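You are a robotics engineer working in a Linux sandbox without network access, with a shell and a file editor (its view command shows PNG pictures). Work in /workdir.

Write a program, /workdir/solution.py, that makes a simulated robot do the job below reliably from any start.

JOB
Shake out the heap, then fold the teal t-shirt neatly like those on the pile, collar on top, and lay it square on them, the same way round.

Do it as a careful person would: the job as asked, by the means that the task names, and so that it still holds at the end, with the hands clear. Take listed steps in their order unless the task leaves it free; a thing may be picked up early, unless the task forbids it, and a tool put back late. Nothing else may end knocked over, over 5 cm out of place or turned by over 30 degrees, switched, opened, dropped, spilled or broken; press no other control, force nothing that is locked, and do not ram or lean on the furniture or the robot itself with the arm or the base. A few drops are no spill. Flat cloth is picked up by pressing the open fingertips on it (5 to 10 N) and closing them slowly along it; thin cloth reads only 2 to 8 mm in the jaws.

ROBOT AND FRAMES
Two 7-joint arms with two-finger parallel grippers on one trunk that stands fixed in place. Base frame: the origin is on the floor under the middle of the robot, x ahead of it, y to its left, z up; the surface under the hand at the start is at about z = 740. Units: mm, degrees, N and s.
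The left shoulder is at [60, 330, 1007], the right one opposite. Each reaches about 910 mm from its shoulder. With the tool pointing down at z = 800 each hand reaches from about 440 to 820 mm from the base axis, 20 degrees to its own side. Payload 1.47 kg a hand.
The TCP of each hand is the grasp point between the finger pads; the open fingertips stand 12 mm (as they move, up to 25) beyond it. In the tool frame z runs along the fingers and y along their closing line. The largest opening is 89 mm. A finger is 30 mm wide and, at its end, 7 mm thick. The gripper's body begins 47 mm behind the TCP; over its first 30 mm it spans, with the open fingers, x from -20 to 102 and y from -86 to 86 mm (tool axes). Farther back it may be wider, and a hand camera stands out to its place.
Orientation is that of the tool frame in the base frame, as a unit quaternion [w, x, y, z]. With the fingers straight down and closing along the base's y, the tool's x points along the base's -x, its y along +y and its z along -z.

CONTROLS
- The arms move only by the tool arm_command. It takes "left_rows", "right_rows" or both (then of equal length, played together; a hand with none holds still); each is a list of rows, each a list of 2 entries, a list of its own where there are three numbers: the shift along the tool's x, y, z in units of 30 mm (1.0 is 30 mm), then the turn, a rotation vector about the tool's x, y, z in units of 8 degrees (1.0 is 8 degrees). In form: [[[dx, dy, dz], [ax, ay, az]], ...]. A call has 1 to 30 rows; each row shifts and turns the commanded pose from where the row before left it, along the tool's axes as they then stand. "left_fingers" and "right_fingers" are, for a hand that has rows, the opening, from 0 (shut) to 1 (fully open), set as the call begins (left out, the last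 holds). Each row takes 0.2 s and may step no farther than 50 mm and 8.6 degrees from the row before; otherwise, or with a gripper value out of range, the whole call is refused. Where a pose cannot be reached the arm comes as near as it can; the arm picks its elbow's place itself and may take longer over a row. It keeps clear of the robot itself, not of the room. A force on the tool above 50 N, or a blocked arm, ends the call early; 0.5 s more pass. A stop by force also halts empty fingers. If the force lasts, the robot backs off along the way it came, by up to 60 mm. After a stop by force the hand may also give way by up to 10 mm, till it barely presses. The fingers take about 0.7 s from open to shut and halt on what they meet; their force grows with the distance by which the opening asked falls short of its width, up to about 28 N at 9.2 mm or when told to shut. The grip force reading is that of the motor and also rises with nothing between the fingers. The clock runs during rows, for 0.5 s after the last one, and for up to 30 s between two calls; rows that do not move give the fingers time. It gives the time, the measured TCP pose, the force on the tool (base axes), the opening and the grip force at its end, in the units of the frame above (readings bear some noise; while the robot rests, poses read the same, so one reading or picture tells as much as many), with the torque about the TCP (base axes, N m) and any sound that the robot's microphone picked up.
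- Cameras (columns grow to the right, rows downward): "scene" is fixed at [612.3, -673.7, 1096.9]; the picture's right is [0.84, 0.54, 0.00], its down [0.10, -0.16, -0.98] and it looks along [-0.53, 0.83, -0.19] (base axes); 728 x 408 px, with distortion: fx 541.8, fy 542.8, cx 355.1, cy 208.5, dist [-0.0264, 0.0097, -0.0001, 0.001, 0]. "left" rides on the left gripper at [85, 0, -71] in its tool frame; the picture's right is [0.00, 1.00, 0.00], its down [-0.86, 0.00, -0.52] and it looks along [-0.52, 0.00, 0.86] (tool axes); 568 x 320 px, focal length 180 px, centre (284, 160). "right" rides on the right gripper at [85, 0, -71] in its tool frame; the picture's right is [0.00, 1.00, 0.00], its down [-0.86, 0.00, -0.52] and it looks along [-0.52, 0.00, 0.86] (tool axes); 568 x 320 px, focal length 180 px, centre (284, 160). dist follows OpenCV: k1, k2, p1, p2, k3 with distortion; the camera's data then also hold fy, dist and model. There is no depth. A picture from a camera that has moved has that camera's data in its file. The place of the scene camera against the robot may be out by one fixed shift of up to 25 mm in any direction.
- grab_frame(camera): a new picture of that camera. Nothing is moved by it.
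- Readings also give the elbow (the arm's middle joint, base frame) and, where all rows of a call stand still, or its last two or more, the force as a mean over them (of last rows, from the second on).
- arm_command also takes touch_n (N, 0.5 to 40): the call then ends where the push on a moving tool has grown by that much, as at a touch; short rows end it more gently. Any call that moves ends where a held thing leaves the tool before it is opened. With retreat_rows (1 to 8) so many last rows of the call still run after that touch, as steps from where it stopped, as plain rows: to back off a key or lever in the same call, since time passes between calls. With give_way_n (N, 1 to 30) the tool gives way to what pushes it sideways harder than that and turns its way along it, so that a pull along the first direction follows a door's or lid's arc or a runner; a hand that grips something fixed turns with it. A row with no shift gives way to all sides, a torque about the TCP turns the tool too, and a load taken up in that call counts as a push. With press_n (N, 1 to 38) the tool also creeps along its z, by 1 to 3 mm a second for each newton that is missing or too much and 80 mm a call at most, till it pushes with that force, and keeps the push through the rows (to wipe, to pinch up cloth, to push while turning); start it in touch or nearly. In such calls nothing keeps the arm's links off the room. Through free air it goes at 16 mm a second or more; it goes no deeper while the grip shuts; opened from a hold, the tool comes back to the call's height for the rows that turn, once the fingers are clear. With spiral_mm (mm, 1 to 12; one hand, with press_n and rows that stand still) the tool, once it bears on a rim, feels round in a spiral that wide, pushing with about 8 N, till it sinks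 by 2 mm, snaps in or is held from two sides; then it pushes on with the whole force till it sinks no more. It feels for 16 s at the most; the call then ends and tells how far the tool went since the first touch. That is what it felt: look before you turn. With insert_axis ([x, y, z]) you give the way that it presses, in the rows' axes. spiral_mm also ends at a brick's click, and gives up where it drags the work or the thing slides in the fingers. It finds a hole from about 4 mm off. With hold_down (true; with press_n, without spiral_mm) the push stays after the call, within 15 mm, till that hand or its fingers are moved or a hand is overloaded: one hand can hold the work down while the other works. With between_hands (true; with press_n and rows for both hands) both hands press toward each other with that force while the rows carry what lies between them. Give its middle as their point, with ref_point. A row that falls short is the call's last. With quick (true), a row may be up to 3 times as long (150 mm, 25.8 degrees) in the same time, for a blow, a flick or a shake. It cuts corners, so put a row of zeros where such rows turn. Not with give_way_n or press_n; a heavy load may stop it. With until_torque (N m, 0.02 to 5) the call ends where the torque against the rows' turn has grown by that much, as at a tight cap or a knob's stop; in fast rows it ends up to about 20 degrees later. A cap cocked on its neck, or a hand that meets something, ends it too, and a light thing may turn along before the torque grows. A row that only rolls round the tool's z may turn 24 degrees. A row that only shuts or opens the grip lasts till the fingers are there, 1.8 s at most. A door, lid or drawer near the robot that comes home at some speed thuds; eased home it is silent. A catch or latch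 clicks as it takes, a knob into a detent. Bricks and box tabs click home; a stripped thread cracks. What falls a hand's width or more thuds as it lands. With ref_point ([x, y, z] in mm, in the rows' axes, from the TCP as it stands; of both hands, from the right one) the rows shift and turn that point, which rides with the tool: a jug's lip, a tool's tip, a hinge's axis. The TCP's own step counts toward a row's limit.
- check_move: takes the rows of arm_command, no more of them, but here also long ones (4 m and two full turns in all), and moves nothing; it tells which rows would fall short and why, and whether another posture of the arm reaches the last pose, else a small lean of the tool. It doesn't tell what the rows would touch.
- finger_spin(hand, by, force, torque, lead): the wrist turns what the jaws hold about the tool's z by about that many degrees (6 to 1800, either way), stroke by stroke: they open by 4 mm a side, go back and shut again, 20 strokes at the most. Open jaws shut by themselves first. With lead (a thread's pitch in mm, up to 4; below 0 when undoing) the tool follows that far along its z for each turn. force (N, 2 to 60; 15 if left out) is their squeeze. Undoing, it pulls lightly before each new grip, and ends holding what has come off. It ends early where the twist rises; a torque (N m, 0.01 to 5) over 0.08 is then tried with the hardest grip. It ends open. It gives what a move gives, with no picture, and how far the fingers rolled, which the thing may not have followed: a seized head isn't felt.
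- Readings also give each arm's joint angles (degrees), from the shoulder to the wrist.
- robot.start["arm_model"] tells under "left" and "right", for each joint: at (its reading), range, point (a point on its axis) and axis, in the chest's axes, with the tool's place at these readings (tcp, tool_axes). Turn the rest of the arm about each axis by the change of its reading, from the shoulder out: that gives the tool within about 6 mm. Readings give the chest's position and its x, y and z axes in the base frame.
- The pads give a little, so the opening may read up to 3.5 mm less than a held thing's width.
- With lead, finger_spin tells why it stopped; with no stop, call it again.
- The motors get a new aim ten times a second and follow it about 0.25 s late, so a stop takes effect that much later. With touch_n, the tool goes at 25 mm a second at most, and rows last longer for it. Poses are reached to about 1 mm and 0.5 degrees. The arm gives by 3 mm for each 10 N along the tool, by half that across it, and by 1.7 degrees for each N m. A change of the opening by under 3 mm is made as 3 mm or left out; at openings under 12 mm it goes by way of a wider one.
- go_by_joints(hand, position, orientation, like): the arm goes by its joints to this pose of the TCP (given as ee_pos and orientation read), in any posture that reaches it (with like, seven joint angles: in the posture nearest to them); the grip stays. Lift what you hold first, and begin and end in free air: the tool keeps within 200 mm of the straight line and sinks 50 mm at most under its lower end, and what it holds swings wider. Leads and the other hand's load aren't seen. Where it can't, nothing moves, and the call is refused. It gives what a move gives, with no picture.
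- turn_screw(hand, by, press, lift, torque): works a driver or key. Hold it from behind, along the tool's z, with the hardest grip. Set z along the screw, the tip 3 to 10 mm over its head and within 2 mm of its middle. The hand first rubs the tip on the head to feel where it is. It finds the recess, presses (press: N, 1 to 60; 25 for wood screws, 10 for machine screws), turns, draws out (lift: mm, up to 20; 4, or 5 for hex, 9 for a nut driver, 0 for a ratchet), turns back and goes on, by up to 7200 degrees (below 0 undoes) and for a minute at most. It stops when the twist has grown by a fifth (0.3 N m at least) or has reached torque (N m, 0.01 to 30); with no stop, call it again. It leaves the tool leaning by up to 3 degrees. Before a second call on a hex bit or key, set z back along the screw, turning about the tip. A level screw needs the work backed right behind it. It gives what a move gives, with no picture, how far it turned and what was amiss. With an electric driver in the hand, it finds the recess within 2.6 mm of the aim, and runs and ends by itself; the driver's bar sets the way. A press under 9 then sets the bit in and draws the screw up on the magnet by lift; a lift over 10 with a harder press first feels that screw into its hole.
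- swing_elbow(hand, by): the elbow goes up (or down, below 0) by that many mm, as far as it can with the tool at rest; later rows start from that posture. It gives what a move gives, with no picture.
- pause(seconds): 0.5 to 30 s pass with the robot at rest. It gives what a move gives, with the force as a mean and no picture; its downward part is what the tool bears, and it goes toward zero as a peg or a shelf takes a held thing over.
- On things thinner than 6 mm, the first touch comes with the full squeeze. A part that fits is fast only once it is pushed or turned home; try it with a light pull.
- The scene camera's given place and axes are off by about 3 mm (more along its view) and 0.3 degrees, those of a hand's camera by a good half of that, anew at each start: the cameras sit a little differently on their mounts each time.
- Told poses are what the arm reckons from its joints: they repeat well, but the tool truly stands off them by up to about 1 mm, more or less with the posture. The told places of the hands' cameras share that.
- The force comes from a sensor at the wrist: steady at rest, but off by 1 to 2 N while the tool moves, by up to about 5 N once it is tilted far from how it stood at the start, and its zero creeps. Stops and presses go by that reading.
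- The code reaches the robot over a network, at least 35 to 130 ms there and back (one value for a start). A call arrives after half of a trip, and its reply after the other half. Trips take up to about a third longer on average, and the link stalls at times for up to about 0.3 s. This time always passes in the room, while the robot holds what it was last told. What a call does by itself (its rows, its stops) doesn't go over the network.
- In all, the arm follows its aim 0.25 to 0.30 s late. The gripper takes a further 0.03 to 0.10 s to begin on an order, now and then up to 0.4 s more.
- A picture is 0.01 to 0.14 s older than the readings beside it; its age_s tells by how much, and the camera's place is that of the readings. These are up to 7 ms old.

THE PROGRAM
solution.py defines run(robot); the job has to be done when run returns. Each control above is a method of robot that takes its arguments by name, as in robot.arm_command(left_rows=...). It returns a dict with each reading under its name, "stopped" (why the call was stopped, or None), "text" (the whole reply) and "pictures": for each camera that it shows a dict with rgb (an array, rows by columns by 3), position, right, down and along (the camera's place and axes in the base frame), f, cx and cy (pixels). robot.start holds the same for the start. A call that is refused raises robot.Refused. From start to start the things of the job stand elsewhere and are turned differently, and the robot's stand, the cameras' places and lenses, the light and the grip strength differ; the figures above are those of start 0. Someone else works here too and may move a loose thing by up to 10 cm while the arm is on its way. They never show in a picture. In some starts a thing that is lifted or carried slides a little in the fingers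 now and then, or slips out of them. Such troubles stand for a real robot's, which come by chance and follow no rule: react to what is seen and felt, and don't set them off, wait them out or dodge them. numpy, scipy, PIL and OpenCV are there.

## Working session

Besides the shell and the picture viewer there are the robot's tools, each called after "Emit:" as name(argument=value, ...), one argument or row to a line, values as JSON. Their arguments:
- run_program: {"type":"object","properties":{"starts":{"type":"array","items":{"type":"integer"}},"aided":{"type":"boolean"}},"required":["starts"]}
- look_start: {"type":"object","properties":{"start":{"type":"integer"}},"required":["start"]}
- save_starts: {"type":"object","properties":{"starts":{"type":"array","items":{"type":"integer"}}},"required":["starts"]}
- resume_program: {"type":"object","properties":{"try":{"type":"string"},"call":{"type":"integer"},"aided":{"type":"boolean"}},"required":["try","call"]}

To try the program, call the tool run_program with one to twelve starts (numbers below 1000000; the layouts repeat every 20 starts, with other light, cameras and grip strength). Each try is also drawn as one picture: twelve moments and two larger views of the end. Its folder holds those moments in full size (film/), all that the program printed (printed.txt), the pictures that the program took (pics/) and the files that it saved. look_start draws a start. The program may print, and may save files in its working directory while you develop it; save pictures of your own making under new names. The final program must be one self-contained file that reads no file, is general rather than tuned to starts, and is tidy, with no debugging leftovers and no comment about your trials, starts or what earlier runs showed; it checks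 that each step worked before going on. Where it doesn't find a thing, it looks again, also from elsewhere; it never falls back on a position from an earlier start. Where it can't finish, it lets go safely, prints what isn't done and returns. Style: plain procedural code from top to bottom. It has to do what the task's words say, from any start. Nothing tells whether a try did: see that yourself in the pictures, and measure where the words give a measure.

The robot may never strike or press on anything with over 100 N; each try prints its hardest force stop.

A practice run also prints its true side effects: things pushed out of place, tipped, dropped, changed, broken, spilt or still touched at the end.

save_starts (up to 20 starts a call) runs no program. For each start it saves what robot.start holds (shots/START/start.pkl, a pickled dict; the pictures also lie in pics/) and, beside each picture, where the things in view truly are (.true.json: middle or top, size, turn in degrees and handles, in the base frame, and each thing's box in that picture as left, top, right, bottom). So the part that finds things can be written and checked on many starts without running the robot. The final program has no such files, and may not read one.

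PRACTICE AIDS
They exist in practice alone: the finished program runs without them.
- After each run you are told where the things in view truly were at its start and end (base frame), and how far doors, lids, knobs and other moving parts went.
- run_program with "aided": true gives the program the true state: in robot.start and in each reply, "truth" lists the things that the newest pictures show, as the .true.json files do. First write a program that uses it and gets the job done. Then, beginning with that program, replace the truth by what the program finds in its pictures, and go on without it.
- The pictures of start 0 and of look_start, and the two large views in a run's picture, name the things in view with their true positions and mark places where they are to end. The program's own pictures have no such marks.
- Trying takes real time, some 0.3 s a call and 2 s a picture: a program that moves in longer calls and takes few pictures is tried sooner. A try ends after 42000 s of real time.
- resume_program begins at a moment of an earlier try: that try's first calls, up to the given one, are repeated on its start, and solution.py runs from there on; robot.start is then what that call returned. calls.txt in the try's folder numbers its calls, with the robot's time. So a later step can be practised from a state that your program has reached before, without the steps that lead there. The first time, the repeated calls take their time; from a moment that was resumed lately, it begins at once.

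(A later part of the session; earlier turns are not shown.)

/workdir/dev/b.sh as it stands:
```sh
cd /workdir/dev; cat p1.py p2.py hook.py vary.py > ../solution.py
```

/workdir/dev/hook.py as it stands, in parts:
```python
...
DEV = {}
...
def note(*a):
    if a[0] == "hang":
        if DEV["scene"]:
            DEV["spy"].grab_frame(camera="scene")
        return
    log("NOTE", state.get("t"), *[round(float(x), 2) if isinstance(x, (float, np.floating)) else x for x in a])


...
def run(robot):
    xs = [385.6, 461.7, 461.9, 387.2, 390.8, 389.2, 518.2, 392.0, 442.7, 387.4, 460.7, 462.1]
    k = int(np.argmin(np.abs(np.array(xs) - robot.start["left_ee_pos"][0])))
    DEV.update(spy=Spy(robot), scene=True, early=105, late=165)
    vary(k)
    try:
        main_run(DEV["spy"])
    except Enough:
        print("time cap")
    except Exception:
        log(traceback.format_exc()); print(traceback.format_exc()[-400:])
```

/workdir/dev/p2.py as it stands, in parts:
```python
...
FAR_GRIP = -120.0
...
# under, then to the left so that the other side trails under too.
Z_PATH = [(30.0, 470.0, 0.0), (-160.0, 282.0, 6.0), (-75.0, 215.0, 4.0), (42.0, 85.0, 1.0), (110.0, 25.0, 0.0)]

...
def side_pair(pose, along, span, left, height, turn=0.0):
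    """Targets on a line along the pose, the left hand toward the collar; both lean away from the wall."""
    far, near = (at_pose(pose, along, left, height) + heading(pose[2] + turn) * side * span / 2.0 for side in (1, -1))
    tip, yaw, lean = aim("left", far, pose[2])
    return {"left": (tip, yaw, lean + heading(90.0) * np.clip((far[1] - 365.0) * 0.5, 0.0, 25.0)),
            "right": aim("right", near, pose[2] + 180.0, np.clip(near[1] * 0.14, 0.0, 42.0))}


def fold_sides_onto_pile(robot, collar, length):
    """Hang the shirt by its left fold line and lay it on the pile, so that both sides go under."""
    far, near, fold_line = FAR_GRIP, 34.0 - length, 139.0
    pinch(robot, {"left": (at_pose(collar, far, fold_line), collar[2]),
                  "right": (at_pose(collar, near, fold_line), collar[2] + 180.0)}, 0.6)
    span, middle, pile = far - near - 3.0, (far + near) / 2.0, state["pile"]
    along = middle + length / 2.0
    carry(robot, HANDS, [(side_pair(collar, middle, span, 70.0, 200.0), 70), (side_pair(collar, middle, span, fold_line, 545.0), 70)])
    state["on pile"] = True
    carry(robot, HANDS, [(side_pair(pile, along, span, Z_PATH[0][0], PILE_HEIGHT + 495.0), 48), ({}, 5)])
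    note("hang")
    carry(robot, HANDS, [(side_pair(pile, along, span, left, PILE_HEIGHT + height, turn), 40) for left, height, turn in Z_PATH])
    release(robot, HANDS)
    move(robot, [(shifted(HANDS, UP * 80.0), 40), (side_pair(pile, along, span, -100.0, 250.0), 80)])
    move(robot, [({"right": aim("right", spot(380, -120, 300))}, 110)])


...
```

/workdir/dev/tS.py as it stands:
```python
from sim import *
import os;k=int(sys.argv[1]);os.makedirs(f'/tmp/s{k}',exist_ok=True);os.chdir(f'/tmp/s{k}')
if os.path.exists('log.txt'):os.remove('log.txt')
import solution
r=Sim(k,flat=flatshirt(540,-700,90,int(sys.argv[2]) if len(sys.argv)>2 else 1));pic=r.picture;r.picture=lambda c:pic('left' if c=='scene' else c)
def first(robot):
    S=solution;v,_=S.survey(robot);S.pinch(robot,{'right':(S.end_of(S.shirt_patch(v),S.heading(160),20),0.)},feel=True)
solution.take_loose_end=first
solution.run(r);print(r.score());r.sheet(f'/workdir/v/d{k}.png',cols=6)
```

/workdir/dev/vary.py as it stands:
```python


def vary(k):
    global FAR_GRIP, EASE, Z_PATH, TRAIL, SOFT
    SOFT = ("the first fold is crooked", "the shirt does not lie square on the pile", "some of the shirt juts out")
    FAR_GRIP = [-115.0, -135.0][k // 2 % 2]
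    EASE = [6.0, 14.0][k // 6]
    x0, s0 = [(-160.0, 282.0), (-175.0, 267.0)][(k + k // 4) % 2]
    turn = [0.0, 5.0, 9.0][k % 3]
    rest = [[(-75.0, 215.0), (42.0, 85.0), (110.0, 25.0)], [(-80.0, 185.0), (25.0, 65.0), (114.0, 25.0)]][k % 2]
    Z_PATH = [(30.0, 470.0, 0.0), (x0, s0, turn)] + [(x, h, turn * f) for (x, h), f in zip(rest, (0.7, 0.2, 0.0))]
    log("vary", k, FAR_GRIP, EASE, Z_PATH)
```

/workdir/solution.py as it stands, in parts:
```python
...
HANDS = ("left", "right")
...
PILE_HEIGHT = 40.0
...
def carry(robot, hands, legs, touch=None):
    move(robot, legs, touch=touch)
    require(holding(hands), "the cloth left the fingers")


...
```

Emit:
run_program(
  starts=[9,12,13,15,17,18,19],
  aided=true,
)

```text
start 9: the program ran to its end; ended at 44 s after 21 calls; force stops 0; side effects: none; picture: runs/009_start9/film.png
truly, at the start (base frame, mm): teal lab t-shirt middle [334.0, -112.0, 784.0], its own corners (two of the hem, then the upper outer ends) [[427.0, -104.0, 744.0], [323.0, -131.0, 742.0], [414.0, 13.0, 752.0], [402.0, -172.0, 741.0]], the middle of its top edge [224.0, -81.0, 745.0], 12% lying open; folded teal t-shirt middle [429.0, 264.0, 769.0], turned -101.0 degrees; folded teal t-shirt middle [444.0, 267.0, 749.0], turned -104.0 degrees
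truly, at the end (base frame, mm): teal lab t-shirt middle [334.0, -112.0, 784.0], its own corners (two of the hem, then the upper outer ends) [[427.0, -104.0, 744.0], [323.0, -131.0, 742.0], [414.0, 13.0, 752.0], [402.0, -172.0, 741.0]], the middle of its top edge [224.0, -81.0, 745.0], 12% lying open; folded teal t-shirt middle [429.0, 264.0, 769.0], turned -101.0 degrees; folded teal t-shirt middle [444.0, 267.0, 749.0], turned -104.0 degrees

start 12: the program ran to its end; ended at 40 s after 21 calls; force stops 0; side effects: none; picture: runs/009_start12/film.png
truly, at the start (base frame, mm): teal lab t-shirt middle [334.0, -112.0, 784.0], its own corners (two of the hem, then the upper outer ends) [[427.0, -104.0, 744.0], [323.0, -131.0, 742.0], [414.0, 13.0, 752.0], [402.0, -172.0, 741.0]], the middle of its top edge [224.0, -81.0, 745.0], 12% lying open; folded teal t-shirt middle [482.0, 281.0, 769.0], turned -87.0 degrees; folded teal t-shirt middle [498.0, 288.0, 749.0], turned -90.0 degrees
truly, at the end (base frame, mm): teal lab t-shirt middle [334.0, -112.0, 784.0], its own corners (two of the hem, then the upper outer ends) [[427.0, -104.0, 744.0], [323.0, -131.0, 742.0], [414.0, 13.0, 752.0], [402.0, -172.0, 741.0]], the middle of its top edge [224.0, -81.0, 745.0], 12% lying open; folded teal t-shirt middle [482.0, 281.0, 769.0], turned -87.0 degrees; folded teal t-shirt middle [498.0, 288.0, 749.0], turned -90.0 degrees

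start 13: the program ran to its end; ended at 42 s after 21 calls; force stops 0; side effects: none; picture: runs/009_start13/film.png
truly, at the start (base frame, mm): teal lab t-shirt middle [317.0, -67.0, 784.0], its own corners (two of the hem, then the upper outer ends) [[223.0, -75.0, 744.0], [327.0, -49.0, 742.0], [237.0, -193.0, 752.0], [248.0, -8.0, 741.0]], the middle of its top edge [426.0, -99.0, 745.0], 12% lying open; folded teal t-shirt middle [433.0, 231.0, 769.0], turned -103.0 degrees; folded teal t-shirt middle [448.0, 235.0, 749.0], turned -106.0 degrees
truly, at the end (base frame, mm): teal lab t-shirt middle [317.0, -67.0, 784.0], its own corners (two of the hem, then the upper outer ends) [[223.0, -75.0, 744.0], [327.0, -49.0, 742.0], [237.0, -193.0, 752.0], [248.0, -8.0, 741.0]], the middle of its top edge [426.0, -99.0, 745.0], 12% lying open; folded teal t-shirt middle [433.0, 231.0, 769.0], turned -103.0 degrees; folded teal t-shirt middle [448.0, 235.0, 749.0], turned -106.0 degrees

start 15: the program ran to its end; ended at 38 s after 21 calls; force stops 0; side effects: none; picture: runs/009_start15/film.png
truly, at the start (base frame, mm): teal lab t-shirt middle [317.0, -67.0, 784.0], its own corners (two of the hem, then the upper outer ends) [[223.0, -75.0, 744.0], [327.0, -49.0, 742.0], [237.0, -193.0, 752.0], [248.0, -8.0, 741.0]], the middle of its top edge [426.0, -99.0, 745.0], 12% lying open; folded teal t-shirt middle [521.0, 278.0, 769.0], turned -88.0 degrees; folded teal t-shirt middle [538.0, 284.0, 749.0], turned -91.0 degrees
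truly, at the end (base frame, mm): teal lab t-shirt middle [317.0, -67.0, 784.0], its own corners (two of the hem, then the upper outer ends) [[223.0, -75.0, 744.0], [327.0, -49.0, 742.0], [237.0, -193.0, 752.0], [248.0, -8.0, 741.0]], the middle of its top edge [426.0, -99.0, 745.0], 12% lying open; folded teal t-shirt middle [521.0, 278.0, 769.0], turned -88.0 degrees; folded teal t-shirt middle [538.0, 284.0, 749.0], turned -91.0 degrees

start 17: the program ran to its end; ended at 39 s after 21 calls; force stops 0; side effects: none; picture: runs/009_start17/film.png
truly, at the start (base frame, mm): teal lab t-shirt middle [334.0, -112.0, 784.0], its own corners (two of the hem, then the upper outer ends) [[427.0, -104.0, 744.0], [323.0, -131.0, 742.0], [414.0, 13.0, 752.0], [402.0, -172.0, 741.0]], the middle of its top edge [224.0, -81.0, 745.0], 12% lying open; folded teal t-shirt middle [494.0, 275.0, 769.0], turned -79.0 degrees; folded teal t-shirt middle [508.0, 290.0, 749.0], turned -82.0 degrees
truly, at the end (base frame, mm): teal lab t-shirt middle [334.0, -112.0, 784.0], its own corners (two of the hem, then the upper outer ends) [[427.0, -104.0, 744.0], [323.0, -131.0, 742.0], [414.0, 13.0, 752.0], [402.0, -172.0, 741.0]], the middle of its top edge [224.0, -81.0, 745.0], 12% lying open; folded teal t-shirt middle [494.0, 275.0, 769.0], turned -79.0 degrees; folded teal t-shirt middle [508.0, 290.0, 749.0], turned -82.0 degrees

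start 18: the program ran to its end; ended at 41 s after 21 calls; force stops 0; side effects: none; picture: runs/009_start18/film.png
truly, at the start (base frame, mm): teal lab t-shirt middle [334.0, -112.0, 784.0], its own corners (two of the hem, then the upper outer ends) [[427.0, -104.0, 744.0], [323.0, -131.0, 742.0], [414.0, 13.0, 752.0], [402.0, -172.0, 741.0]], the middle of its top edge [224.0, -81.0, 745.0], 12% lying open; folded teal t-shirt middle [449.0, 273.0, 769.0], turned -82.0 degrees; folded teal t-shirt middle [463.0, 287.0, 749.0], turned -85.0 degrees
truly, at the end (base frame, mm): teal lab t-shirt middle [334.0, -112.0, 784.0], its own corners (two of the hem, then the upper outer ends) [[427.0, -104.0, 744.0], [323.0, -131.0, 742.0], [414.0, 13.0, 752.0], [402.0, -172.0, 741.0]], the middle of its top edge [224.0, -81.0, 745.0], 12% lying open; folded teal t-shirt middle [449.0, 273.0, 769.0], turned -82.0 degrees; folded teal t-shirt middle [463.0, 287.0, 749.0], turned -85.0 degrees

start 19: the program ran to its end; ended at 41 s after 21 calls; force stops 0; side effects: none; picture: runs/009_start19/film.png
truly, at the start (base frame, mm): teal lab t-shirt middle [334.0, -112.0, 784.0], its own corners (two of the hem, then the upper outer ends) [[427.0, -104.0, 744.0], [323.0, -131.0, 742.0], [414.0, 13.0, 752.0], [402.0, -172.0, 741.0]], the middle of its top edge [224.0, -81.0, 745.0], 12% lying open; folded teal t-shirt middle [460.0, 250.0, 769.0], turned -73.0 degrees; folded teal t-shirt middle [471.0, 258.0, 749.0], turned -76.0 degrees
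truly, at the end (base frame, mm): teal lab t-shirt middle [334.0, -112.0, 784.0], its own corners (two of the hem, then the upper outer ends) [[427.0, -104.0, 744.0], [323.0, -131.0, 742.0], [414.0, 13.0, 752.0], [402.0, -172.0, 741.0]], the middle of its top edge [224.0, -81.0, 745.0], 12% lying open; folded teal t-shirt middle [460.0, 250.0, 769.0], turned -73.0 degrees; folded teal t-shirt middle [471.0, 258.0, 749.0], turned -76.0 degrees
```

```bash
cd /workdir/dev; grep -A6 CHECK ../runs/009_start13/log.txt | cut -c1-400 | head -8; grep -B3 CHECK ../runs/009_start13/log.txt | cut -c1-200; for k in 9 12 13 15 17 18 19; do echo == $k; grep -A2 -E "^#(1[2-8]) " ../runs/009_start$k/log.txt | grep -v "^--" | sed -E 's/F \[[^]]*\] op [0-9.]+//; s/ w=[0-9]+ \S+//' | paste - - - | tr -s ' \t' ' ' | cut -c1-230; done
```

```text
CHECK every row is in reach
#6 t=13.0 w=34 _run_module_as_main/_run_code n=7 
     r [450.4, -230.1, 1285.2] err [1. 0. 1.] F [0.0, 0.0, -0.2] op 88.8 J [-3, 1, 18, 60, 0, 117, 0] ey -317
#7 t=13.8 w=37 survey/go_to_lookout n=0 
     l [434.0, 192.1, 1233.8] err [0. 0. 0.] F [0.1, 0.0, -0.1] op 88.8 J [17, -21, 2, 98, 1, 88, 19] ey 345
     r [449.9, -230.3, 1285.5] err [0. 0. 0.] F [-0.1, -0.2, -0.1] op 88.8 J [-4, 1, 18, 61, 0, 117, 0] ey -317
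#8 t=15.4 w=40 survey/go_to_lookout n=0 
NOTE 7.7 pile [434.8 228.5 -13.5] 0.84
#5 t=10.7 w=28 _run_module_as_main/_run_code n=9 
     r [258.7, -188.1, 936.7] err [-1. -2. -0.] F [0.6, 0.3, 0.3] op 88.8 J [-18, -55, 48, 150, 28, 83, 121] ey -225
CHECK every row is in reach
== 9
#12 t=25.4 n=13 l [477.9, 284.0, 1298.9] err [ 0. -0. -1.] J [-23, 0, 30, 60, 0, 112, -6] ey 325 r [289.0, 308.1, 1294.2] err [0. 0. 1.] J [63, 17, 10, 60, -4, 60, -96] ey -204
#13 t=27.2 n=1 l [480.2, 284.1, 1275.1] err [ 0. -0. 1.] J [-42, 5, 54, 60, -5, 115, -2] ey 337 r [289.6, 307.4, 1268.0] err [ 0. -1. -0.] J [62, 16, 10, 66, -4, 57, -96] ey -211
#14 t=30.1 n=7 l [442.4, 109.1, 1085.7] err [-0. 1. -1.] J [-37, -15, 59, 105, 13, 84, 7] ey 263 r [250.7, 122.4, 1086.2] err [0. 1. 1.] J [63, -12, 4, 116, 1, 58, -102] ey -337
#15 t=31.4 n=3 l [459.7, 188.4, 1020.0] err [-0. 0. 0.] J [-39, -18, 52, 119, 14, 73, -5] ey 260 r [267.6, 202.8, 1016.0] err [ 0. -0. -0.] J [63, -1, 5, 121, 0, 30, -99] ey -284
#16 t=34.2 n=5 l [483.4, 297.1, 889.7] err [ 0. -0. 0.] J [-38, -3, 42, 133, 3, 49, -10] ey 316 r [291.3, 318.5, 883.1] err [ 0. 0. -0.] J [69, 30, 0, 111, -8, -4, -91] ey -150
#17 t=35.7 n=3 l [497.2, 363.4, 829.3] err [ 0. 1. -0.] J [-41, 8, 36, 134, -8, 39, -11] ey 360 r [306.1, 386.3, 822.3] err [ 0. -0. -1.] J [69, 48, 2, 91, -8, -1, -91] ey -93
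#18 t=38.4 n=6 l [453.9, 158.4, 1014.6] err [0. 1. 0.] J [-28, -14, 47, 119, 11, 71, 2] ey 279 r [263.2, 187.3, 1012.5] err [-0. 1. 1.] J [60, -3, 9, 123, 1, 32, -100] ey -293
== 12
#12 t=24.3 n=13 l [516.1, 312.7, 1301.4] err [-1. 1. 2.] J [6, 2, -4, 60, 0, 105, 5] ey 327 r [326.3, 285.9, 1293.1] err [ 0. -0. -0.] J [62, 17, 7, 60, -3, 62, -115] ey -209
#13 t=26.0 n=1 l [518.8, 311.5, 1275.0] err [-1. 0. 1.] J [6, 4, -4, 61, 0, 107, 5] ey 326 r [326.7, 286.5, 1268.4] err [0. 0. 0.] J [61, 14, 7, 69, -3, 55, -115] ey -222
#14 t=28.9 n=7 l [530.8, 132.0, 1087.1] err [-1. 1. 0.] J [16, 7, 7, 89, -1, 84, 26] ey 299 r [339.5, 97.1, 1086.7] err [-1. 0. 1.] J [53, -5, 4, 107, 1, 64, -127] ey -308
#15 t=30.9 n=3 l [527.1, 211.8, 1019.3] err [-0. -1. -0.] J [12, 1, 3, 108, 0, 72, 17] ey 316 r [335.4, 178.9, 1016.0] err [ 2. -1. -1.] J [54, 2, 7, 117, -1, 35, -121] ey -276
#16 t=32.7 n=5 l [521.4, 325.6, 889.0] err [-0. 1. -1.] J [4, 4, -4, 126, 0, 50, 3] ey 328 r [324.4, 297.4, 884.3] err [-1. 1. 1.] J [65, 29, 1, 113, -10, -3, -107] ey -160
#17 t=34.1 n=3 l [518.9, 385.4, 829.2] err [ 1. -0. 0.] J [5, 10, -7, 130, -18, 41, 15] ey 328 r [324.0, 366.2, 823.1] err [ 1. 0. -0.] J [68, 46, 0, 95, -10, -3, -105] ey -101
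#18 t=36.0 n=6 l [529.7, 181.1, 1015.9] err [ 0. -0. 1.] J [14, 3, 3, 106, 0, 72, 21] ey 310 r [334.1, 162.2, 1012.2] err [-1. -1. -0.] J [51, 0, 10, 118, 0, 37, -122] ey -283
== 13
#12 t=24.0 n=13 l [483.3, 250.1, 1301.7] err [2. 2. 2.] J [10, 1, 1, 60, 0, 111, -3] ey 319 r [293.4, 276.6, 1293.7] err [-1. 0. 0.] J [61, 12, 10, 66, -4, 61, -96] ey -228
#13 t=25.6 n=1 l [483.3, 247.7, 1275.5] err [-1. 0. 1.] J [10, 3, 2, 60, 0, 113, -3] ey 317 r [294.5, 276.1, 1268.6] err [-0. -0. -0.] J [60, 10, 10, 73, -3, 56, -96] ey -238
#14 t=28.5 n=7 l [442.7, 72.2, 1086.3] err [ 0. -0. -0.] J [20, -3, 14, 101, 1, 82, 20] ey 307 r [253.4, 92.3, 1085.8] err [ 2. 0. -0.] J [61, -14, 4, 116, 1, 64, -102] ey -345
#15 t=30.5 n=3 l [462.2, 151.1, 1019.6] err [ 0. -1. 0.] J [15, -7, 8, 116, 1, 71, 10] ey 319 r [269.9, 172.6, 1017.2] err [-0. -1. 0.] J [61, -4, 6, 123, 1, 36, -100] ey -300
#16 t=32.4 n=5 l [488.0, 260.9, 889.5] err [-0. 0. -0.] J [9, -1, 1, 132, 0, 49, -4] ey 322 r [296.8, 286.7, 882.9] err [-0. 0. -0.] J [68, 26, 0, 118, -10, -6, -89] ey -168
#17 t=33.8 n=3 l [503.7, 324.7, 829.7] err [-0. -0. 0.] J [4, 7, -3, 133, 1, 40, -13] ey 327 r [314.2, 354.4, 823.5] err [1. 0. 0.] J [68, 44, 0, 99, -10, -5, -88] ey -107
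#18 t=36.5 n=6 l [455.2, 122.6, 1013.8] err [ 0. 2. -1.] J [16, -6, 11, 116, 1, 70, 13] ey 315 r [266.6, 156.5, 1011.7] err [ 0. 0. -1.] J [60, -6, 6, 124, 1, 38, -101] ey -307
== 15
#12 t=23.1 n=13 l [556.8, 309.4, 1300.7] err [1. 1. 2.] J [3, 4, -1, 60, 0, 98, 4] ey 327 r [366.0, 288.8, 1291.5] err [ 0. 1. -1.] J [60, 18, 5, 60, -2, 57, -117] ey -204
#13 t=24.1 n=1 l [558.5, 308.6, 1273.4] err [ 0. 0. -1.] J [3, 6, -1, 62, 0, 99, 4] ey 326 r [366.6, 287.8, 1268.8] err [ 0. -0. 1.] J [63, 19, 0, 62, 0, 58, -118] ey -202
#14 t=26.1 n=7 l [566.8, 127.5, 1087.3] err [-1. -0. 1.] J [15, 15, 8, 79, -2, 87, 24] ey 290 r [375.9, 97.4, 1084.9] err [ 0. -1. -1.] J [55, -2, -2, 104, 0, 63, -128] ey -295
#15 t=28.0 n=3 l [566.4, 208.4, 1019.4] err [ 1. -1. -0.] J [10, 8, 4, 98, -1, 74, 16] ey 310 r [370.4, 182.1, 1016.8] err [-1. 0. -0.] J [57, 6, 2, 112, -1, 36, -122] ey -260
#16 t=29.7 n=5 l [562.8, 321.3, 889.6] err [-0. -0. 0.] J [2, 11, -1, 116, 0, 52, 2] ey 327 r [366.6, 298.9, 883.8] err [0. 0. 1.] J [64, 32, 0, 108, 1, -2, -118] ey -151
#17 t=31.1 n=3 l [562.6, 383.0, 829.5] err [ 1. -0. 0.] J [3, 17, -6, 120, -14, 43, 10] ey 327 r [365.3, 368.3, 823.3] err [0. 0. 0.] J [66, 49, 1, 90, 0, -1, -116] ey -97
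#18 t=33.7 n=6 l [567.4, 180.2, 1012.6] err [ 0. 2. -2.] J [13, 10, 4, 97, -1, 73, 18] ey 303 r [370.4, 166.6, 1012.3] err [-1. 2. -0.] J [59, 4, 0, 113, 0, 38, -123] ey -266
== 17
#12 t=21.9 n=13 l [527.9, 313.1, 1300.2] err [ 0. -0. 1.] J [4, 3, -3, 60, 0, 103, 12] ey 327 r [340.4, 263.4, 1293.3] err [ 1. -1. -1.] J [61, 15, 5, 61, -2, 64, -125] ey -217
#13 t=23.4 n=1 l [529.4, 314.1, 1274.4] err [-0. 1. 0.] J [4, 5, -3, 61, 0, 105, 12] ey 327 r [339.9, 264.7, 1269.7] err [-0. 0. 1.] J [60, 13, 6, 68, -2, 60, -125] ey -226
#14 t=26.1 n=7 l [566.1, 136.4, 1086.3] err [ 0. 0. -0.] J [16, 13, 6, 81, -2, 86, 33] ey 292 r [380.3, 78.4, 1087.0] err [-0. 0. 1.] J [51, -2, 1, 102, 0, 68, -138] ey -295
#15 t=28.1 n=3 l [550.7, 214.5, 1018.6] err [-0. -2. -1.] J [10, 5, 3, 102, 0, 73, 24] ey 313 r [362.2, 159.7, 1016.5] err [ 0. -1. -1.] J [53, 3, 5, 114, 0, 40, -132] ey -274
#16 t=30.4 n=5 l [531.4, 327.5, 890.0] err [1. 1. 0.] J [3, 6, -3, 124, 1, 51, 10] ey 328 r [338.0, 273.7, 883.5] err [-0. -1. -0.] J [64, 26, 0, 116, -9, -2, -118] ey -171
#17 t=31.8 n=3 l [518.9, 386.1, 828.8] err [ 0. -0. -0.] J [4, 11, -7, 129, -19, 41, 23] ey 328 r [325.2, 342.4, 823.5] err [-1. 0. 0.] J [67, 43, 0, 101, -8, -6, -115] ey -111
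#18 t=34.4 n=6 l [556.8, 187.5, 1014.7] err [-0. 2. 0.] J [13, 7, 3, 100, 0, 72, 27] ey 307 r [365.0, 143.9, 1012.4] err [-0. 1. -1.] J [50, 2, 7, 115, -1, 42, -133] ey -278
== 18
#12 t=23.8 n=13 l [489.7, 310.7, 1299.6] err [1. 1. 0.] J [5, 0, -2, 61, 0, 110, 10] ey 328 r [299.9, 270.5, 1293.9] err [2. 0. 0.] J [62, 12, 8, 65, -2, 63, -118] ey -227
#13 t=25.4 n=1 l [490.4, 311.1, 1276.5] err [-1. 1. 2.] J [5, 4, -2, 59, 0, 114, 10] ey 326 r [297.8, 271.4, 1270.4] err [-1. 1. 2.] J [61, 10, 8, 72, -3, 58, -117] ey -238
#14 t=28.2 n=7 l [515.9, 130.8, 1086.1] err [ 0. -1. -0.] J [16, 4, 8, 93, -1, 83, 32] ey 303 r [327.7, 82.2, 1085.7] err [-0. -0. -0.] J [53, -8, 4, 109, 1, 66, -131] ey -317
#15 t=30.3 n=3 l [505.5, 211.2, 1019.5] err [ 0. -1. -0.] J [11, -3, 4, 112, 0, 71, 22] ey 320 r [315.5, 165.0, 1016.5] err [ 1. -0. -1.] J [55, -1, 8, 119, 0, 38, -124] ey -288
#16 t=32.1 n=5 l [490.3, 324.1, 889.7] err [-0. 1. 0.] J [4, -2, -3, 132, 0, 49, 9] ey 330 r [295.2, 280.2, 883.1] err [-2. -0. -0.] J [67, 25, 1, 119, -3, -5, -116] ey -172
#17 t=33.4 n=3 l [481.5, 384.2, 828.7] err [-1. 0. -0.] J [2, 4, -6, 137, -18, 39, 19] ey 332 r [289.2, 349.8, 824.1] err [1. 1. 1.] J [71, 42, 0, 103, -3, -7, -113] ey -109
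#18 t=36.1 n=6 l [509.9, 182.1, 1013.6] err [ 0. 1. -1.] J [13, -1, 5, 110, 0, 71, 26] ey 314 r [315.2, 149.6, 1011.9] err [-2. 1. -1.] J [61, -2, 1, 120, 0, 41, -125] ey -294
== 19
#12 t=24.0 n=12 l [490.9, 293.1, 1303.1] err [1. 1. 4.] J [8, 1, -3, 60, 0, 110, 21] ey 325 r [305.6, 226.6, 1297.4] err [-1. 1. 2.] J [61, 10, 6, 63, -1, 74, -130] ey -237
#13 t=25.7 n=1 l [492.2, 292.2, 1274.2] err [-0. -0. -0.] J [8, 3, -3, 61, 0, 112, 21] ey 323 r [305.5, 225.8, 1270.2] err [-1. 0. -0.] J [60, 7, 6, 72, -1, 68, -130] ey -251
#14 t=28.5 n=7 l [544.8, 120.1, 1086.5] err [ 0. 1. -0.] J [18, 10, 6, 85, -1, 85, 41] ey 292 r [368.4, 45.2, 1085.5] err [ 1. 1. -1.] J [50, -4, 0, 104, 0, 74, -146] ey -305
#15 t=30.5 n=3 l [522.9, 197.3, 1019.4] err [ 1. -0. -0.] J [13, 1, 3, 107, 0, 72, 32] ey 315 r [338.9, 125.5, 1019.3] err [-1. 1. 1.] J [54, -2, 5, 117, 0, 46, -138] ey -296
#16 t=32.2 n=5 l [489.5, 306.8, 890.0] err [-0. 2. 0.] J [7, -2, -4, 132, 0, 49, 20] ey 328 r [303.6, 234.7, 884.9] err [ 0. -1. -0.] J [66, 18, 1, 124, -1, 4, -129] ey -201
#17 t=34.2 n=3 l [471.0, 367.5, 830.3] err [-0. -1. 1.] J [3, 2, -7, 140, -3, 38, 14] ey 334 r [285.2, 297.4, 823.8] err [ 2. -2. 1.] J [70, 35, 0, 116, -1, -13, -125] ey -132
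#18 t=36.9 n=6 l [531.6, 169.9, 1013.2] err [ 1. 2. -1.] J [14, 4, 5, 105, 0, 72, 36] ey 308 r [343.6, 110.8, 1012.8] err [-1. 3. -1.] J [57, -2, 0, 117, 0, 49, -139] ey -297
```

```bash
cd /workdir/dev; python - <<'EOF'
import pickle
xs=[[round(v,1) for v in list(pickle.load(open(f'../shots/{k}/start.pkl','rb'))['left_ee_pos'][:2])+list(pickle.load(open(f'../shots/{k}/start.pkl','rb'))['right_ee_pos'][:2])] for k in range(20)]
s=open('hook.py').read()
a=s.index('    xs = [');b=s.index('    DEV.update')
s=s[:a]+f'    xs = {xs}\n    k = int(np.argmin(np.abs(np.array(xs) - (list(robot.start["left_ee_pos"][:2]) + list(robot.start["right_ee_pos"][:2]))).sum(1)))\n'+s[b:]
s=s.replace('early=105, late=165','early=75, late=175')
open('hook.py','w').write(s)
s=open('p2.py').read()
s=s.replace('Z_PATH = [(30.0, 470.0, 0.0), ','Z_PATH = [(20.0, 462.0, 0.0), ')
s=s.replace('''    carry(robot, HANDS, [(side_pair(pile, along, span, Z_PATH[0][0], PILE_HEIGHT + 495.0), 48), ({}, 5)])
    note("hang")
    carry(robot, HANDS, [(side_pair(pile, along, span, left, PILE_HEIGHT + height, turn), 40) for left, height, turn in Z_PATH])
''','''    legs = [(side_pair(pile, along, span, left, PILE_HEIGHT + height, turn), 40) for left, height, turn in Z_PATH]
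    carry(robot, HANDS, legs[:1] + [({}, 5)])
    note("hang")
    carry(robot, HANDS, legs[1:])
''')
s=s.replace('fold_line, 545.0), 70)','fold_line, 535.0), 70)')
open('p2.py','w').write(s)
s=open('vary.py').read()
s=s.replace('(30.0, 470.0, 0.0)','(20.0, 462.0, 0.0)').replace('    FAR_GRIP = [','    k = [0, 2, 3, 8, 9, 12, 13, 14, 15, 16, 17, 18, k].index(k) % 12\n    FAR_GRIP = [')
open('vary.py','w').write(s)
EOF
sh b.sh; cp ../solution.py exp010.py; timeout 500 python tS.py 4 -1 | tail -2
```

```text
The shirt lies folded on the pile.
{'collar': -12, 'fold': -13, 'left': 43, 'right': -39, 'neck': -14, 'up': True, 'top': 50, 'low': -20}
```

Emit:
run_program(
  starts=[0,2,3,8,9,12,13,14,15,16,17,18],
  aided=true,
)

```text
start 0: the simulator could not run this start; take another

start 2: the simulator could not run this start; take another

start 3: the simulator could not run this start; take another

start 8: the program did not end by itself; ended at 36 s after 17 calls; force stops 0; side effects: lab tee is still touched; picture: runs/010_start8/film.png
truly, at the start (base frame, mm): teal lab t-shirt middle [317.0, -67.0, 784.0], its own corners (two of the hem, then the upper outer ends) [[223.0, -75.0, 744.0], [327.0, -49.0, 742.0], [237.0, -193.0, 752.0], [248.0, -8.0, 741.0]], the middle of its top edge [426.0, -99.0, 745.0], 12% lying open; folded teal t-shirt middle [474.0, 264.0, 769.0], turned -76.0 degrees; folded teal t-shirt middle [487.0, 276.0, 749.0], turned -79.0 degrees
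truly, at the end (base frame, mm): teal lab t-shirt middle [392.0, -514.0, 899.0], its own corners (two of the hem, then the upper outer ends) [[342.0, -215.0, 839.0], [435.0, -502.0, 759.0], [434.0, -708.0, 1212.0], [444.0, -384.0, 741.0]], the middle of its top edge [396.0, -673.0, 920.0], 18% lying open

start 9: the simulator could not run this start; take another

start 12: the simulator could not run this start; take another

start 13: the simulator could not run this start; take another

start 14: the simulator could not run this start; take another

start 15: the program did not end by itself; ended at 34 s after 17 calls; force stops 0; side effects: lab tee is still touched; picture: runs/010_start15/film.png
truly, at the start (base frame, mm): teal lab t-shirt middle [317.0, -67.0, 784.0], its own corners (two of the hem, then the upper outer ends) [[223.0, -75.0, 744.0], [327.0, -49.0, 742.0], [237.0, -193.0, 752.0], [248.0, -8.0, 741.0]], the middle of its top edge [426.0, -99.0, 745.0], 12% lying open; folded teal t-shirt middle [521.0, 278.0, 769.0], turned -88.0 degrees; folded teal t-shirt middle [538.0, 284.0, 749.0], turned -91.0 degrees
truly, at the end (base frame, mm): teal lab t-shirt middle [398.0, -500.0, 898.0], its own corners (two of the hem, then the upper outer ends) [[334.0, -177.0, 851.0], [444.0, -482.0, 757.0], [432.0, -704.0, 1208.0], [432.0, -376.0, 746.0]], the middle of its top edge [385.0, -668.0, 919.0], 18% lying open

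start 16: the simulator could not run this start; take another

start 17: the simulator could not run this start; take another

start 18: the simulator could not run this start; take another
```

```bash
cd /workdir; ls runs | grep 010; ls -la runs/010_start8 runs/010_start0 2>&1 | head -30; cat runs/010_start8/printed.txt; cut -c1-200 runs/010_start8/log.txt | tail -40; cat runs/010_start8/calls.txt | tail -5; df -h /workdir /tmp | cat; ps aux --sort=-%cpu | head -5
```

```text
010_start0
010_start12
010_start13
010_start14
010_start15
010_start16
010_start17
010_start18
010_start2
010_start3
010_start8
010_start9
runs/010_start0:
total 56
drwxr-xr-x  4 agent agent  4096 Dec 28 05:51 .
drwxr-xr-x 74 agent agent  4096 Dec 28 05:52 ..
drwxr-xr-x  2 agent agent  4096 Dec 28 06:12 .link
-rw-r--r--  1 agent agent  3813 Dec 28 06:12 log.txt
drwxr-xr-x  2 agent agent  4096 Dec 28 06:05 pics
-rw-r--r--  1 agent agent     0 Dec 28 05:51 printed.txt
-rw-r--r--  1 agent agent 36854 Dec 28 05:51 solution.py

runs/010_start8:
total 1032
drwxr-xr-x  4 agent agent   4096 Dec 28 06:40 .
drwxr-xr-x 74 agent agent   4096 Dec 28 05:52 ..
-rw-r--r--  1 agent agent    358 Jan  1  1970 calls.txt
drwxr-xr-x  2 agent agent   4096 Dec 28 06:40 film
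-rw-r--r--  1 agent agent 991415 Jan  1  1970 film.png
-rw-r--r--  1 agent agent   3813 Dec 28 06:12 log.txt
drwxr-xr-x  2 agent agent   4096 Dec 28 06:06 pics
-rw-r--r--  1 agent agent      0 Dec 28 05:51 printed.txt
-rw-r--r--  1 agent agent  36854 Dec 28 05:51 solution.py
vary 3 -135.0 6.0 [(20.0, 462.0, 0.0), (-175.0, 267.0, 0.0), (-80.0, 185.0, 0.0), (25.0, 65.0, 0.0), (114.0, 25.0, 0.0)]
#1 t=4.2 w=9 survey/go_to_lookout n=0 
     l [433.9, 192.8, 1233.8] err [0. 0. 0.] F [-0.1, 0.1, -0.2] op 88.8 J [19, -21, 1, 98, 0, 88, 20] ey 348
     r [341.8, -190.9, 1125.0] err [0. 0. 0.] F [-0.2, 0.0, -0.3] op 88.8 J [67, -36, -26, 118, -15, 94, -136] ey -460
#2 t=7.7 w=17 survey/go_to_lookout n=0 
     l [433.8, 192.4, 1233.8] err [0. 0. 0.] F [0.1, 0.2, 0.0] op 88.8 J [19, -21, 1, 98, 0, 88, 20] ey 348
     r [452.8, -329.9, 1248.5] err [0. 0. 0.] F [-0.7, 0.2, -0.1] op 88.8 J [2, -22, -1, 97, -1, 88, 0] ey -332
#3 pic left
   TRUTH {"centre": [317.0, -67.0, 784.0], "corners": [[226.0, 4.0, 743.0], [251.0, -213.0, 747.0], [426.0, -139.0, 750.0], [380.0, 8.0, 801.0]], "top_z": 884.0, "own_corners": [[223.0, -75.0, 744.0],
#4 pic right
NOTE 7.7 pile [476.2 265.8  13.5] 0.83
#5 t=10.2 w=27 shake_out/take_loose_end n=3 
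     r [337.4, -81.2, 1144.9] err [ 1. -0.  1.] F [-0.5, 0.1, 0.0] op 88.8 J [8, -33, 28, 117, 7, 80, 33] ey -321
#6 pic right
NOTE 10.2 end [ 261.7 -187.5  740. ] [318.3 -74.3 740. ]
#7 t=13.6 w=34 take_loose_end/pinch n=8 
     r [264.0, -183.6, 813.1] err [ 1.  0. -1.] F [0.1, 0.3, -0.2] op 40.0 J [-20, -41, 66, 162, 41, 56, 122] ey -223
#8 t=16.3 w=144 take_loose_end/pinch n=4 stopped in row 4 (right hand): the force on the tool changed by as much as was asked; the commanded pose now lies on the row's line, as far along as the tool g
     r [265.1, -183.7, 769.8] err [2. 0. 3.] F [-0.5, 0.0, 3.0] op 40.0 J [-29, -32, 79, 163, 43, 43, 123] ey -213
#9 t=18.2 w=331 take_loose_end/pinch n=1 
     r [264.1, -183.1, 770.9] err [-1.  1.  1.] F [0.5, 0.0, 4.5] op 5.6 J [-29, -32, 79, 163, 43, 43, 123] ey -214
#10 t=24.7 w=686 shake_out/hang_and_trail n=25 
     r [412.5, -70.6, 1639.5] err [ 2.  4. -3.] F [-2.7, -1.3, -1.4] op 4.8 J [-4, -16, 24, 61, 23, 51, -10] ey -306
#11 pic scene
   TRUTH {"centre": [437.0, -45.0, 1238.0], "corners": [[385.0, 6.0, 959.0], [386.0, -134.0, 1402.0], [511.0, -90.0, 1077.0], [501.0, 33.0, 1024.0]], "top_z": 1661.0, "own_corners": [[376.0, -61.0, 87
#12 t=29.2 w=886 shake_out/hang_and_trail n=15 
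     l [397.4, -53.4, 1090.1] err [0. 2. 1.] F [0.0, -0.1, 0.0] op 88.8 J [45, -15, -3, 125, 32, 43, -57] ey 350
     r [430.8, -689.4, 1167.1] err [1. 1. 2.] F [-0.2, 0.0, -1.3] op 4.4 J [-31, 13, -17, 68, 4, 99, -3] ey -401
#13 pic left
   TRUTH {"centre": [396.0, -511.0, 846.0], "corners": [[309.0, -207.0, 759.0], [360.0, -695.0, 914.0], [452.0, -709.0, 1131.0], [458.0, -312.0, 758.0]], "top_z": 1162.0, "own_corners": [[346.0, -212.
NOTE 29.2 corner [ 326.4 -239.2  740. ]
#14 t=31.8 w=998 lay_diagonal/pinch n=5 
     l [326.1, -240.5, 785.8] err [-0. -1. -1.] F [0.2, -0.4, 0.3] op 40.0 J [61, 43, 6, 86, -5, 52, 8] ey 120
#15 t=33.0 w=1051 lay_diagonal/pinch n=2 
     l [327.0, -240.4, 769.7] err [ 1. -1.  5.] F [-0.2, 0.4, 6.3] op 40.4 J [61, 44, 6, 86, -5, 49, 8] ey 116
#16 t=34.2 w=1115 lay_diagonal/pinch n=1 
     l [328.5, -240.8, 770.2] err [ 1. -0.  0.] F [1.7, 0.0, 7.4] op 4.4 J [61, 45, 6, 86, -5, 50, 8] ey 116
#17 t=36.4 w=1211 shake_out/lay_diagonal n=9 
     l [326.6, -238.3, 874.6] err [-223. -363. -447.] F [0.1, -0.1, -0.3] op 4.4 J [60, 36, 7, 82, -5, 62, 7] ey 141
     r [429.3, -690.3, 1240.7] err [-121. -174.  -82.] F [-0.2, 0.3, -1.1] op 4.4 J [-40, 32, -16, 23, 10, 124, -3] ey -469
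13 29.3 s grab_frame
14 31.8 s arm_command
15 33.0 s arm_command
16 34.2 s arm_command
17 36.4 s arm_command
Filesystem      Size  Used Avail Use% Mounted on
/dev/vda        252G  2.1G   80G   3% /
/dev/vda        252G  2.1G   80G   3% /
USER       PID %CPU %MEM    VSZ   RSS TTY      STAT START   TIME COMMAND
root        51  1.8  0.0      0     0 ?        S    Dec27   8:55 [kswapd0]
root         1  0.4  0.3  65980 13564 ?        S<Ll Dec27   2:08 /process_api --firecracker-init --addr 0.0.0.0:2024 --max-ws-buffer-size 32768 --block-local-connections --log-vsock-port 5002 --control-vsock-port 5001 --listen-vsock-port 2024 --tcp-readiness-only --auth-required
root     24335  0.1  0.0      0     0 ?        I    06:54   0:00 [kdamond.0]
```

```bash
cd /workdir/runs; for k in 0 2 3 8 9 12 13 14 15 16 17 18; do echo "== $k $(stat -c %y 010_start$k/log.txt | cut -c12-19)"; grep -E "^#[0-9]+ t=" 010_start$k/log.txt | tail -1 | cut -c1-150; tail -2 010_start$k/log.txt | cut -c1-150; done; ls -la 010_start0/.link; free -m; dmesg 2>/dev/null | tail -5; ps aux | wc -l; ps aux --sort=-rss | head -8 | cut -c1-200
```

```text
== 0 06:12:22
#17 t=35.7 w=1261 shake_out/lay_diagonal n=9 
     l [348.9, -205.4, 873.0] err [-201. -330. -449.] F [-0.1, -0.5, -0.3] op 3.6 J [56, 32, 8, 89, -5, 60, 4] ey 161
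     r [431.9, -688.4, 1238.3] err [-118. -172.  -84.] F [-0.1, 0.3, -0.8] op 4.0 J [-40, 33, -15, 23, 10, 125, -3] ey -469
== 2 06:12:19
#17 t=36.4 w=1256 shake_out/lay_diagonal n=9 
     l [417.5, -215.7, 870.6] err [-132. -340. -451.] F [0.5, -0.3, -0.3] op 3.6 J [56, 41, 1, 74, -1, 65, -3] ey 137
     r [431.4, -687.6, 1236.9] err [-119. -171.  -85.] F [0.0, 0.3, -1.0] op 2.9 J [-38, 32, -17, 26, 10, 124, -3] ey -464
== 3 06:13:02
#17 t=39.3 w=1302 shake_out/lay_diagonal n=9 
     l [378.9, -192.1, 872.3] err [-171. -316. -450.] F [-0.2, -0.1, -0.1] op 4.4 J [54, 32, 5, 88, -3, 60, 0] ey 163
     r [429.2, -688.6, 1239.1] err [-121. -172.  -83.] F [0.1, 0.4, -0.8] op 3.2 J [-40, 32, -14, 23, 9, 125, -2] ey -469
== 8 06:12:01
#17 t=36.4 w=1211 shake_out/lay_diagonal n=9 
     l [326.6, -238.3, 874.6] err [-223. -363. -447.] F [0.1, -0.1, -0.3] op 4.4 J [60, 36, 7, 82, -5, 62, 7] ey 141
     r [429.3, -690.3, 1240.7] err [-121. -174.  -82.] F [-0.2, 0.3, -1.1] op 4.4 J [-40, 32, -16, 23, 10, 124, -3] ey -469
== 9 06:13:11
#17 t=36.8 w=1271 shake_out/lay_diagonal n=9 
     l [378.8, -188.4, 873.7] err [-171. -313. -448.] F [0.1, -0.6, -0.1] op 4.0 J [55, 32, 5, 89, -3, 59, 0] ey 166
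     r [428.0, -687.9, 1241.0] err [-122. -172.  -81.] F [0.1, 0.3, -1.3] op 4.4 J [-40, 31, -14, 25, 9, 124, -3] ey -465
== 12 06:14:35
#17 t=40.4 w=1354 shake_out/lay_diagonal n=9 
     l [335.9, -208.2, 872.8] err [-214. -332. -449.] F [0.3, -0.2, -0.1] op 6.3 J [57, 31, 7, 90, -4, 59, 5] ey 161
     r [432.5, -690.2, 1236.9] err [-118. -174.  -85.] F [0.1, 0.2, -0.9] op 4.9 J [-40, 33, -16, 22, 11, 125, -3] ey -470
== 13 06:12:59
#17 t=37.3 w=1300 shake_out/lay_diagonal n=9 
     l [379.9, -199.7, 874.6] err [-170. -324. -447.] F [-0.1, -0.3, -0.4] op 5.2 J [54, 34, 6, 86, -4, 61, 1] ey 159
     r [428.8, -690.4, 1241.3] err [-121. -174.  -81.] F [0.0, 0.1, -0.9] op 3.6 J [-41, 32, -12, 23, 7, 124, -2] ey -469
== 14 06:13:12
#17 t=36.9 w=1277 shake_out/lay_diagonal n=9 
     l [380.7, -206.0, 873.0] err [-169. -330. -449.] F [-0.2, -0.3, -0.4] op 4.0 J [55, 35, 5, 84, -3, 62, 1] ey 154
     r [430.2, -688.6, 1239.7] err [-120. -172.  -83.] F [0.0, 0.1, -1.0] op 4.5 J [-38, 31, -18, 26, 11, 123, -3] ey -462
== 15 06:11:41
#17 t=34.1 w=1182 shake_out/lay_diagonal n=9 
     l [345.2, -201.7, 873.1] err [-205. -326. -449.] F [0.1, -0.5, -0.4] op 6.1 J [55, 31, 8, 91, -5, 59, 4] ey 165
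     r [430.0, -689.8, 1237.4] err [-120. -174.  -85.] F [-0.5, 0.4, -1.2] op 4.5 J [-40, 33, -17, 23, 11, 125, -3] ey -470
== 16 06:13:07
#17 t=35.8 w=1267 shake_out/lay_diagonal n=9 
     l [333.1, -207.4, 873.4] err [-217. -332. -449.] F [0.6, -0.1, -0.6] op 4.7 J [56, 31, 9, 91, -5, 59, 6] ey 164
     r [428.3, -688.2, 1238.9] err [-122. -172.  -83.] F [0.0, -0.1, -0.9] op 4.7 J [-39, 34, -19, 21, 13, 126, -3] ey -471
== 17 06:13:35
#17 t=38.7 w=1332 shake_out/lay_diagonal n=9 
     l [346.8, -237.4, 873.5] err [-203. -362. -449.] F [-0.1, -0.4, -0.1] op 2.7 J [58, 37, 7, 80, -5, 63, 6] ey 140
     r [430.5, -688.6, 1238.1] err [-120. -172.  -84.] F [-0.2, 0.3, -0.9] op 4.5 J [-39, 33, -18, 22, 12, 125, -3] ey -471
== 18 06:14:21
#17 t=36.6 w=1378 shake_out/lay_diagonal n=9 
     l [334.6, -201.5, 875.4] err [-215. -326. -447.] F [0.1, -0.2, -0.2] op 4.8 J [56, 30, 8, 93, -5, 58, 6] ey 169
     r [430.0, -687.9, 1238.0] err [-120. -172.  -84.] F [0.0, 0.1, -0.9] op 4.5 J [-38, 31, -20, 26, 12, 123, -4] ey -462
total 152
drwxr-xr-x 2 agent agent 4096 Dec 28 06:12 .
drwxr-xr-x 4 agent agent 4096 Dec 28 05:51 ..
-rw-r--r-- 1 agent agent 3724 Jan  1  1970 answer0
-rw-r--r-- 1 agent agent 1897 Jan  1  1970 answer1
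-rw-r--r-- 1 agent agent 2188 Jan  1  1970 answer10
-rw-r--r-- 1 agent agent  449 Jan  1  1970 answer11
-rw-r--r-- 1 agent agent 2379 Jan  1  1970 answer12
-rw-r--r-- 1 agent agent  604 Jan  1  1970 answer13
-rw-r--r-- 1 agent agent 2048 Jan  1  1970 answer14
-rw-r--r-- 1 agent agent 2060 Jan  1  1970 answer15
-rw-r--r-- 1 agent agent 2218 Jan  1  1970 answer16
-rw-r--r-- 1 agent agent 2456 Jan  1  1970 answer17
-rw-r--r-- 1 agent agent 1881 Jan  1  1970 answer2
-rw-r--r-- 1 agent agent  438 Jan  1  1970 answer3
-rw-r--r-- 1 agent agent  440 Jan  1  1970 answer4
-rw-r--r-- 1 agent agent 2041 Jan  1  1970 answer5
-rw-r--r-- 1 agent agent  440 Jan  1  1970 answer6
-rw-r--r-- 1 agent agent 2037 Jan  1  1970 answer7
-rw-r--r-- 1 agent agent 2534 Jan  1  1970 answer8
-rw-r--r-- 1 agent agent 2192 Jan  1  1970 answer9
-rw-r--r-- 1 agent agent  291 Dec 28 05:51 call1
-rw-r--r-- 1 agent agent 2545 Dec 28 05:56 call10
-rw-r--r-- 1 agent agent   66 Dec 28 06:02 call11
-rw-r--r-- 1 agent agent 3275 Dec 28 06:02 call12
-rw-r--r-- 1 agent agent   65 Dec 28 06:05 call13
-rw-r--r-- 1 agent agent  573 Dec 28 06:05 call14
-rw-r--r-- 1 agent agent  342 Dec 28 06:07 call15
-rw-r--r-- 1 agent agent  235 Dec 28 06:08 call16
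-rw-r--r-- 1 agent agent 2466 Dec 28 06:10 call17
-rw-r--r-- 1 agent agent  235 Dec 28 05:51 call2
-rw-r--r-- 1 agent agent   65 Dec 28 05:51 call3
-rw-r--r-- 1 agent agent   66 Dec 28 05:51 call4
-rw-r--r-- 1 agent agent  485 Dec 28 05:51 call5
-rw-r--r-- 1 agent agent   66 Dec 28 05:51 call6
-rw-r--r-- 1 agent agent 1077 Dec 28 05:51 call7
-rw-r--r-- 1 agent agent  785 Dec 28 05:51 call8
-rw-r--r-- 1 agent agent  235 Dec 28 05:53 call9
-rw-r--r-- 1 agent agent    5 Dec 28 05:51 pid
-rw-r--r-- 1 agent agent    0 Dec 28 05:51 up
               total        used        free      shared  buff/cache   available
Mem:            3984         298        3769          13          80        3686
Swap:              0           0           0
82
USER       PID %CPU %MEM    VSZ   RSS TTY      STAT START   TIME COMMAND
root         1  0.4  0.3  65980 13572 ?        S<Ll Dec27   2:08 /process_api --firecracker-init --addr 0.0.0.0:2024 --max-ws-buffer-size 32768 --block-local-connections --log-vsock-port 5002 --contro
agent    24476  0.0  0.1   7112  4236 ?        R    06:54   0:00 ps aux --sort=-rss
agent      446  0.0  0.0   5964  3436 ?        Ss   Dec27   0:00 bash /dev/fd/3
agent    24478  0.0  0.0   7696  3304 ?        S    06:54   0:00 cut -c1-200
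agent    24477  0.0  0.0   7696  3300 ?        S    06:54   0:00 head -8
agent    24371  0.0  0.0   5964  3172 ?        S    06:54   0:00 bash /dev/fd/3
```

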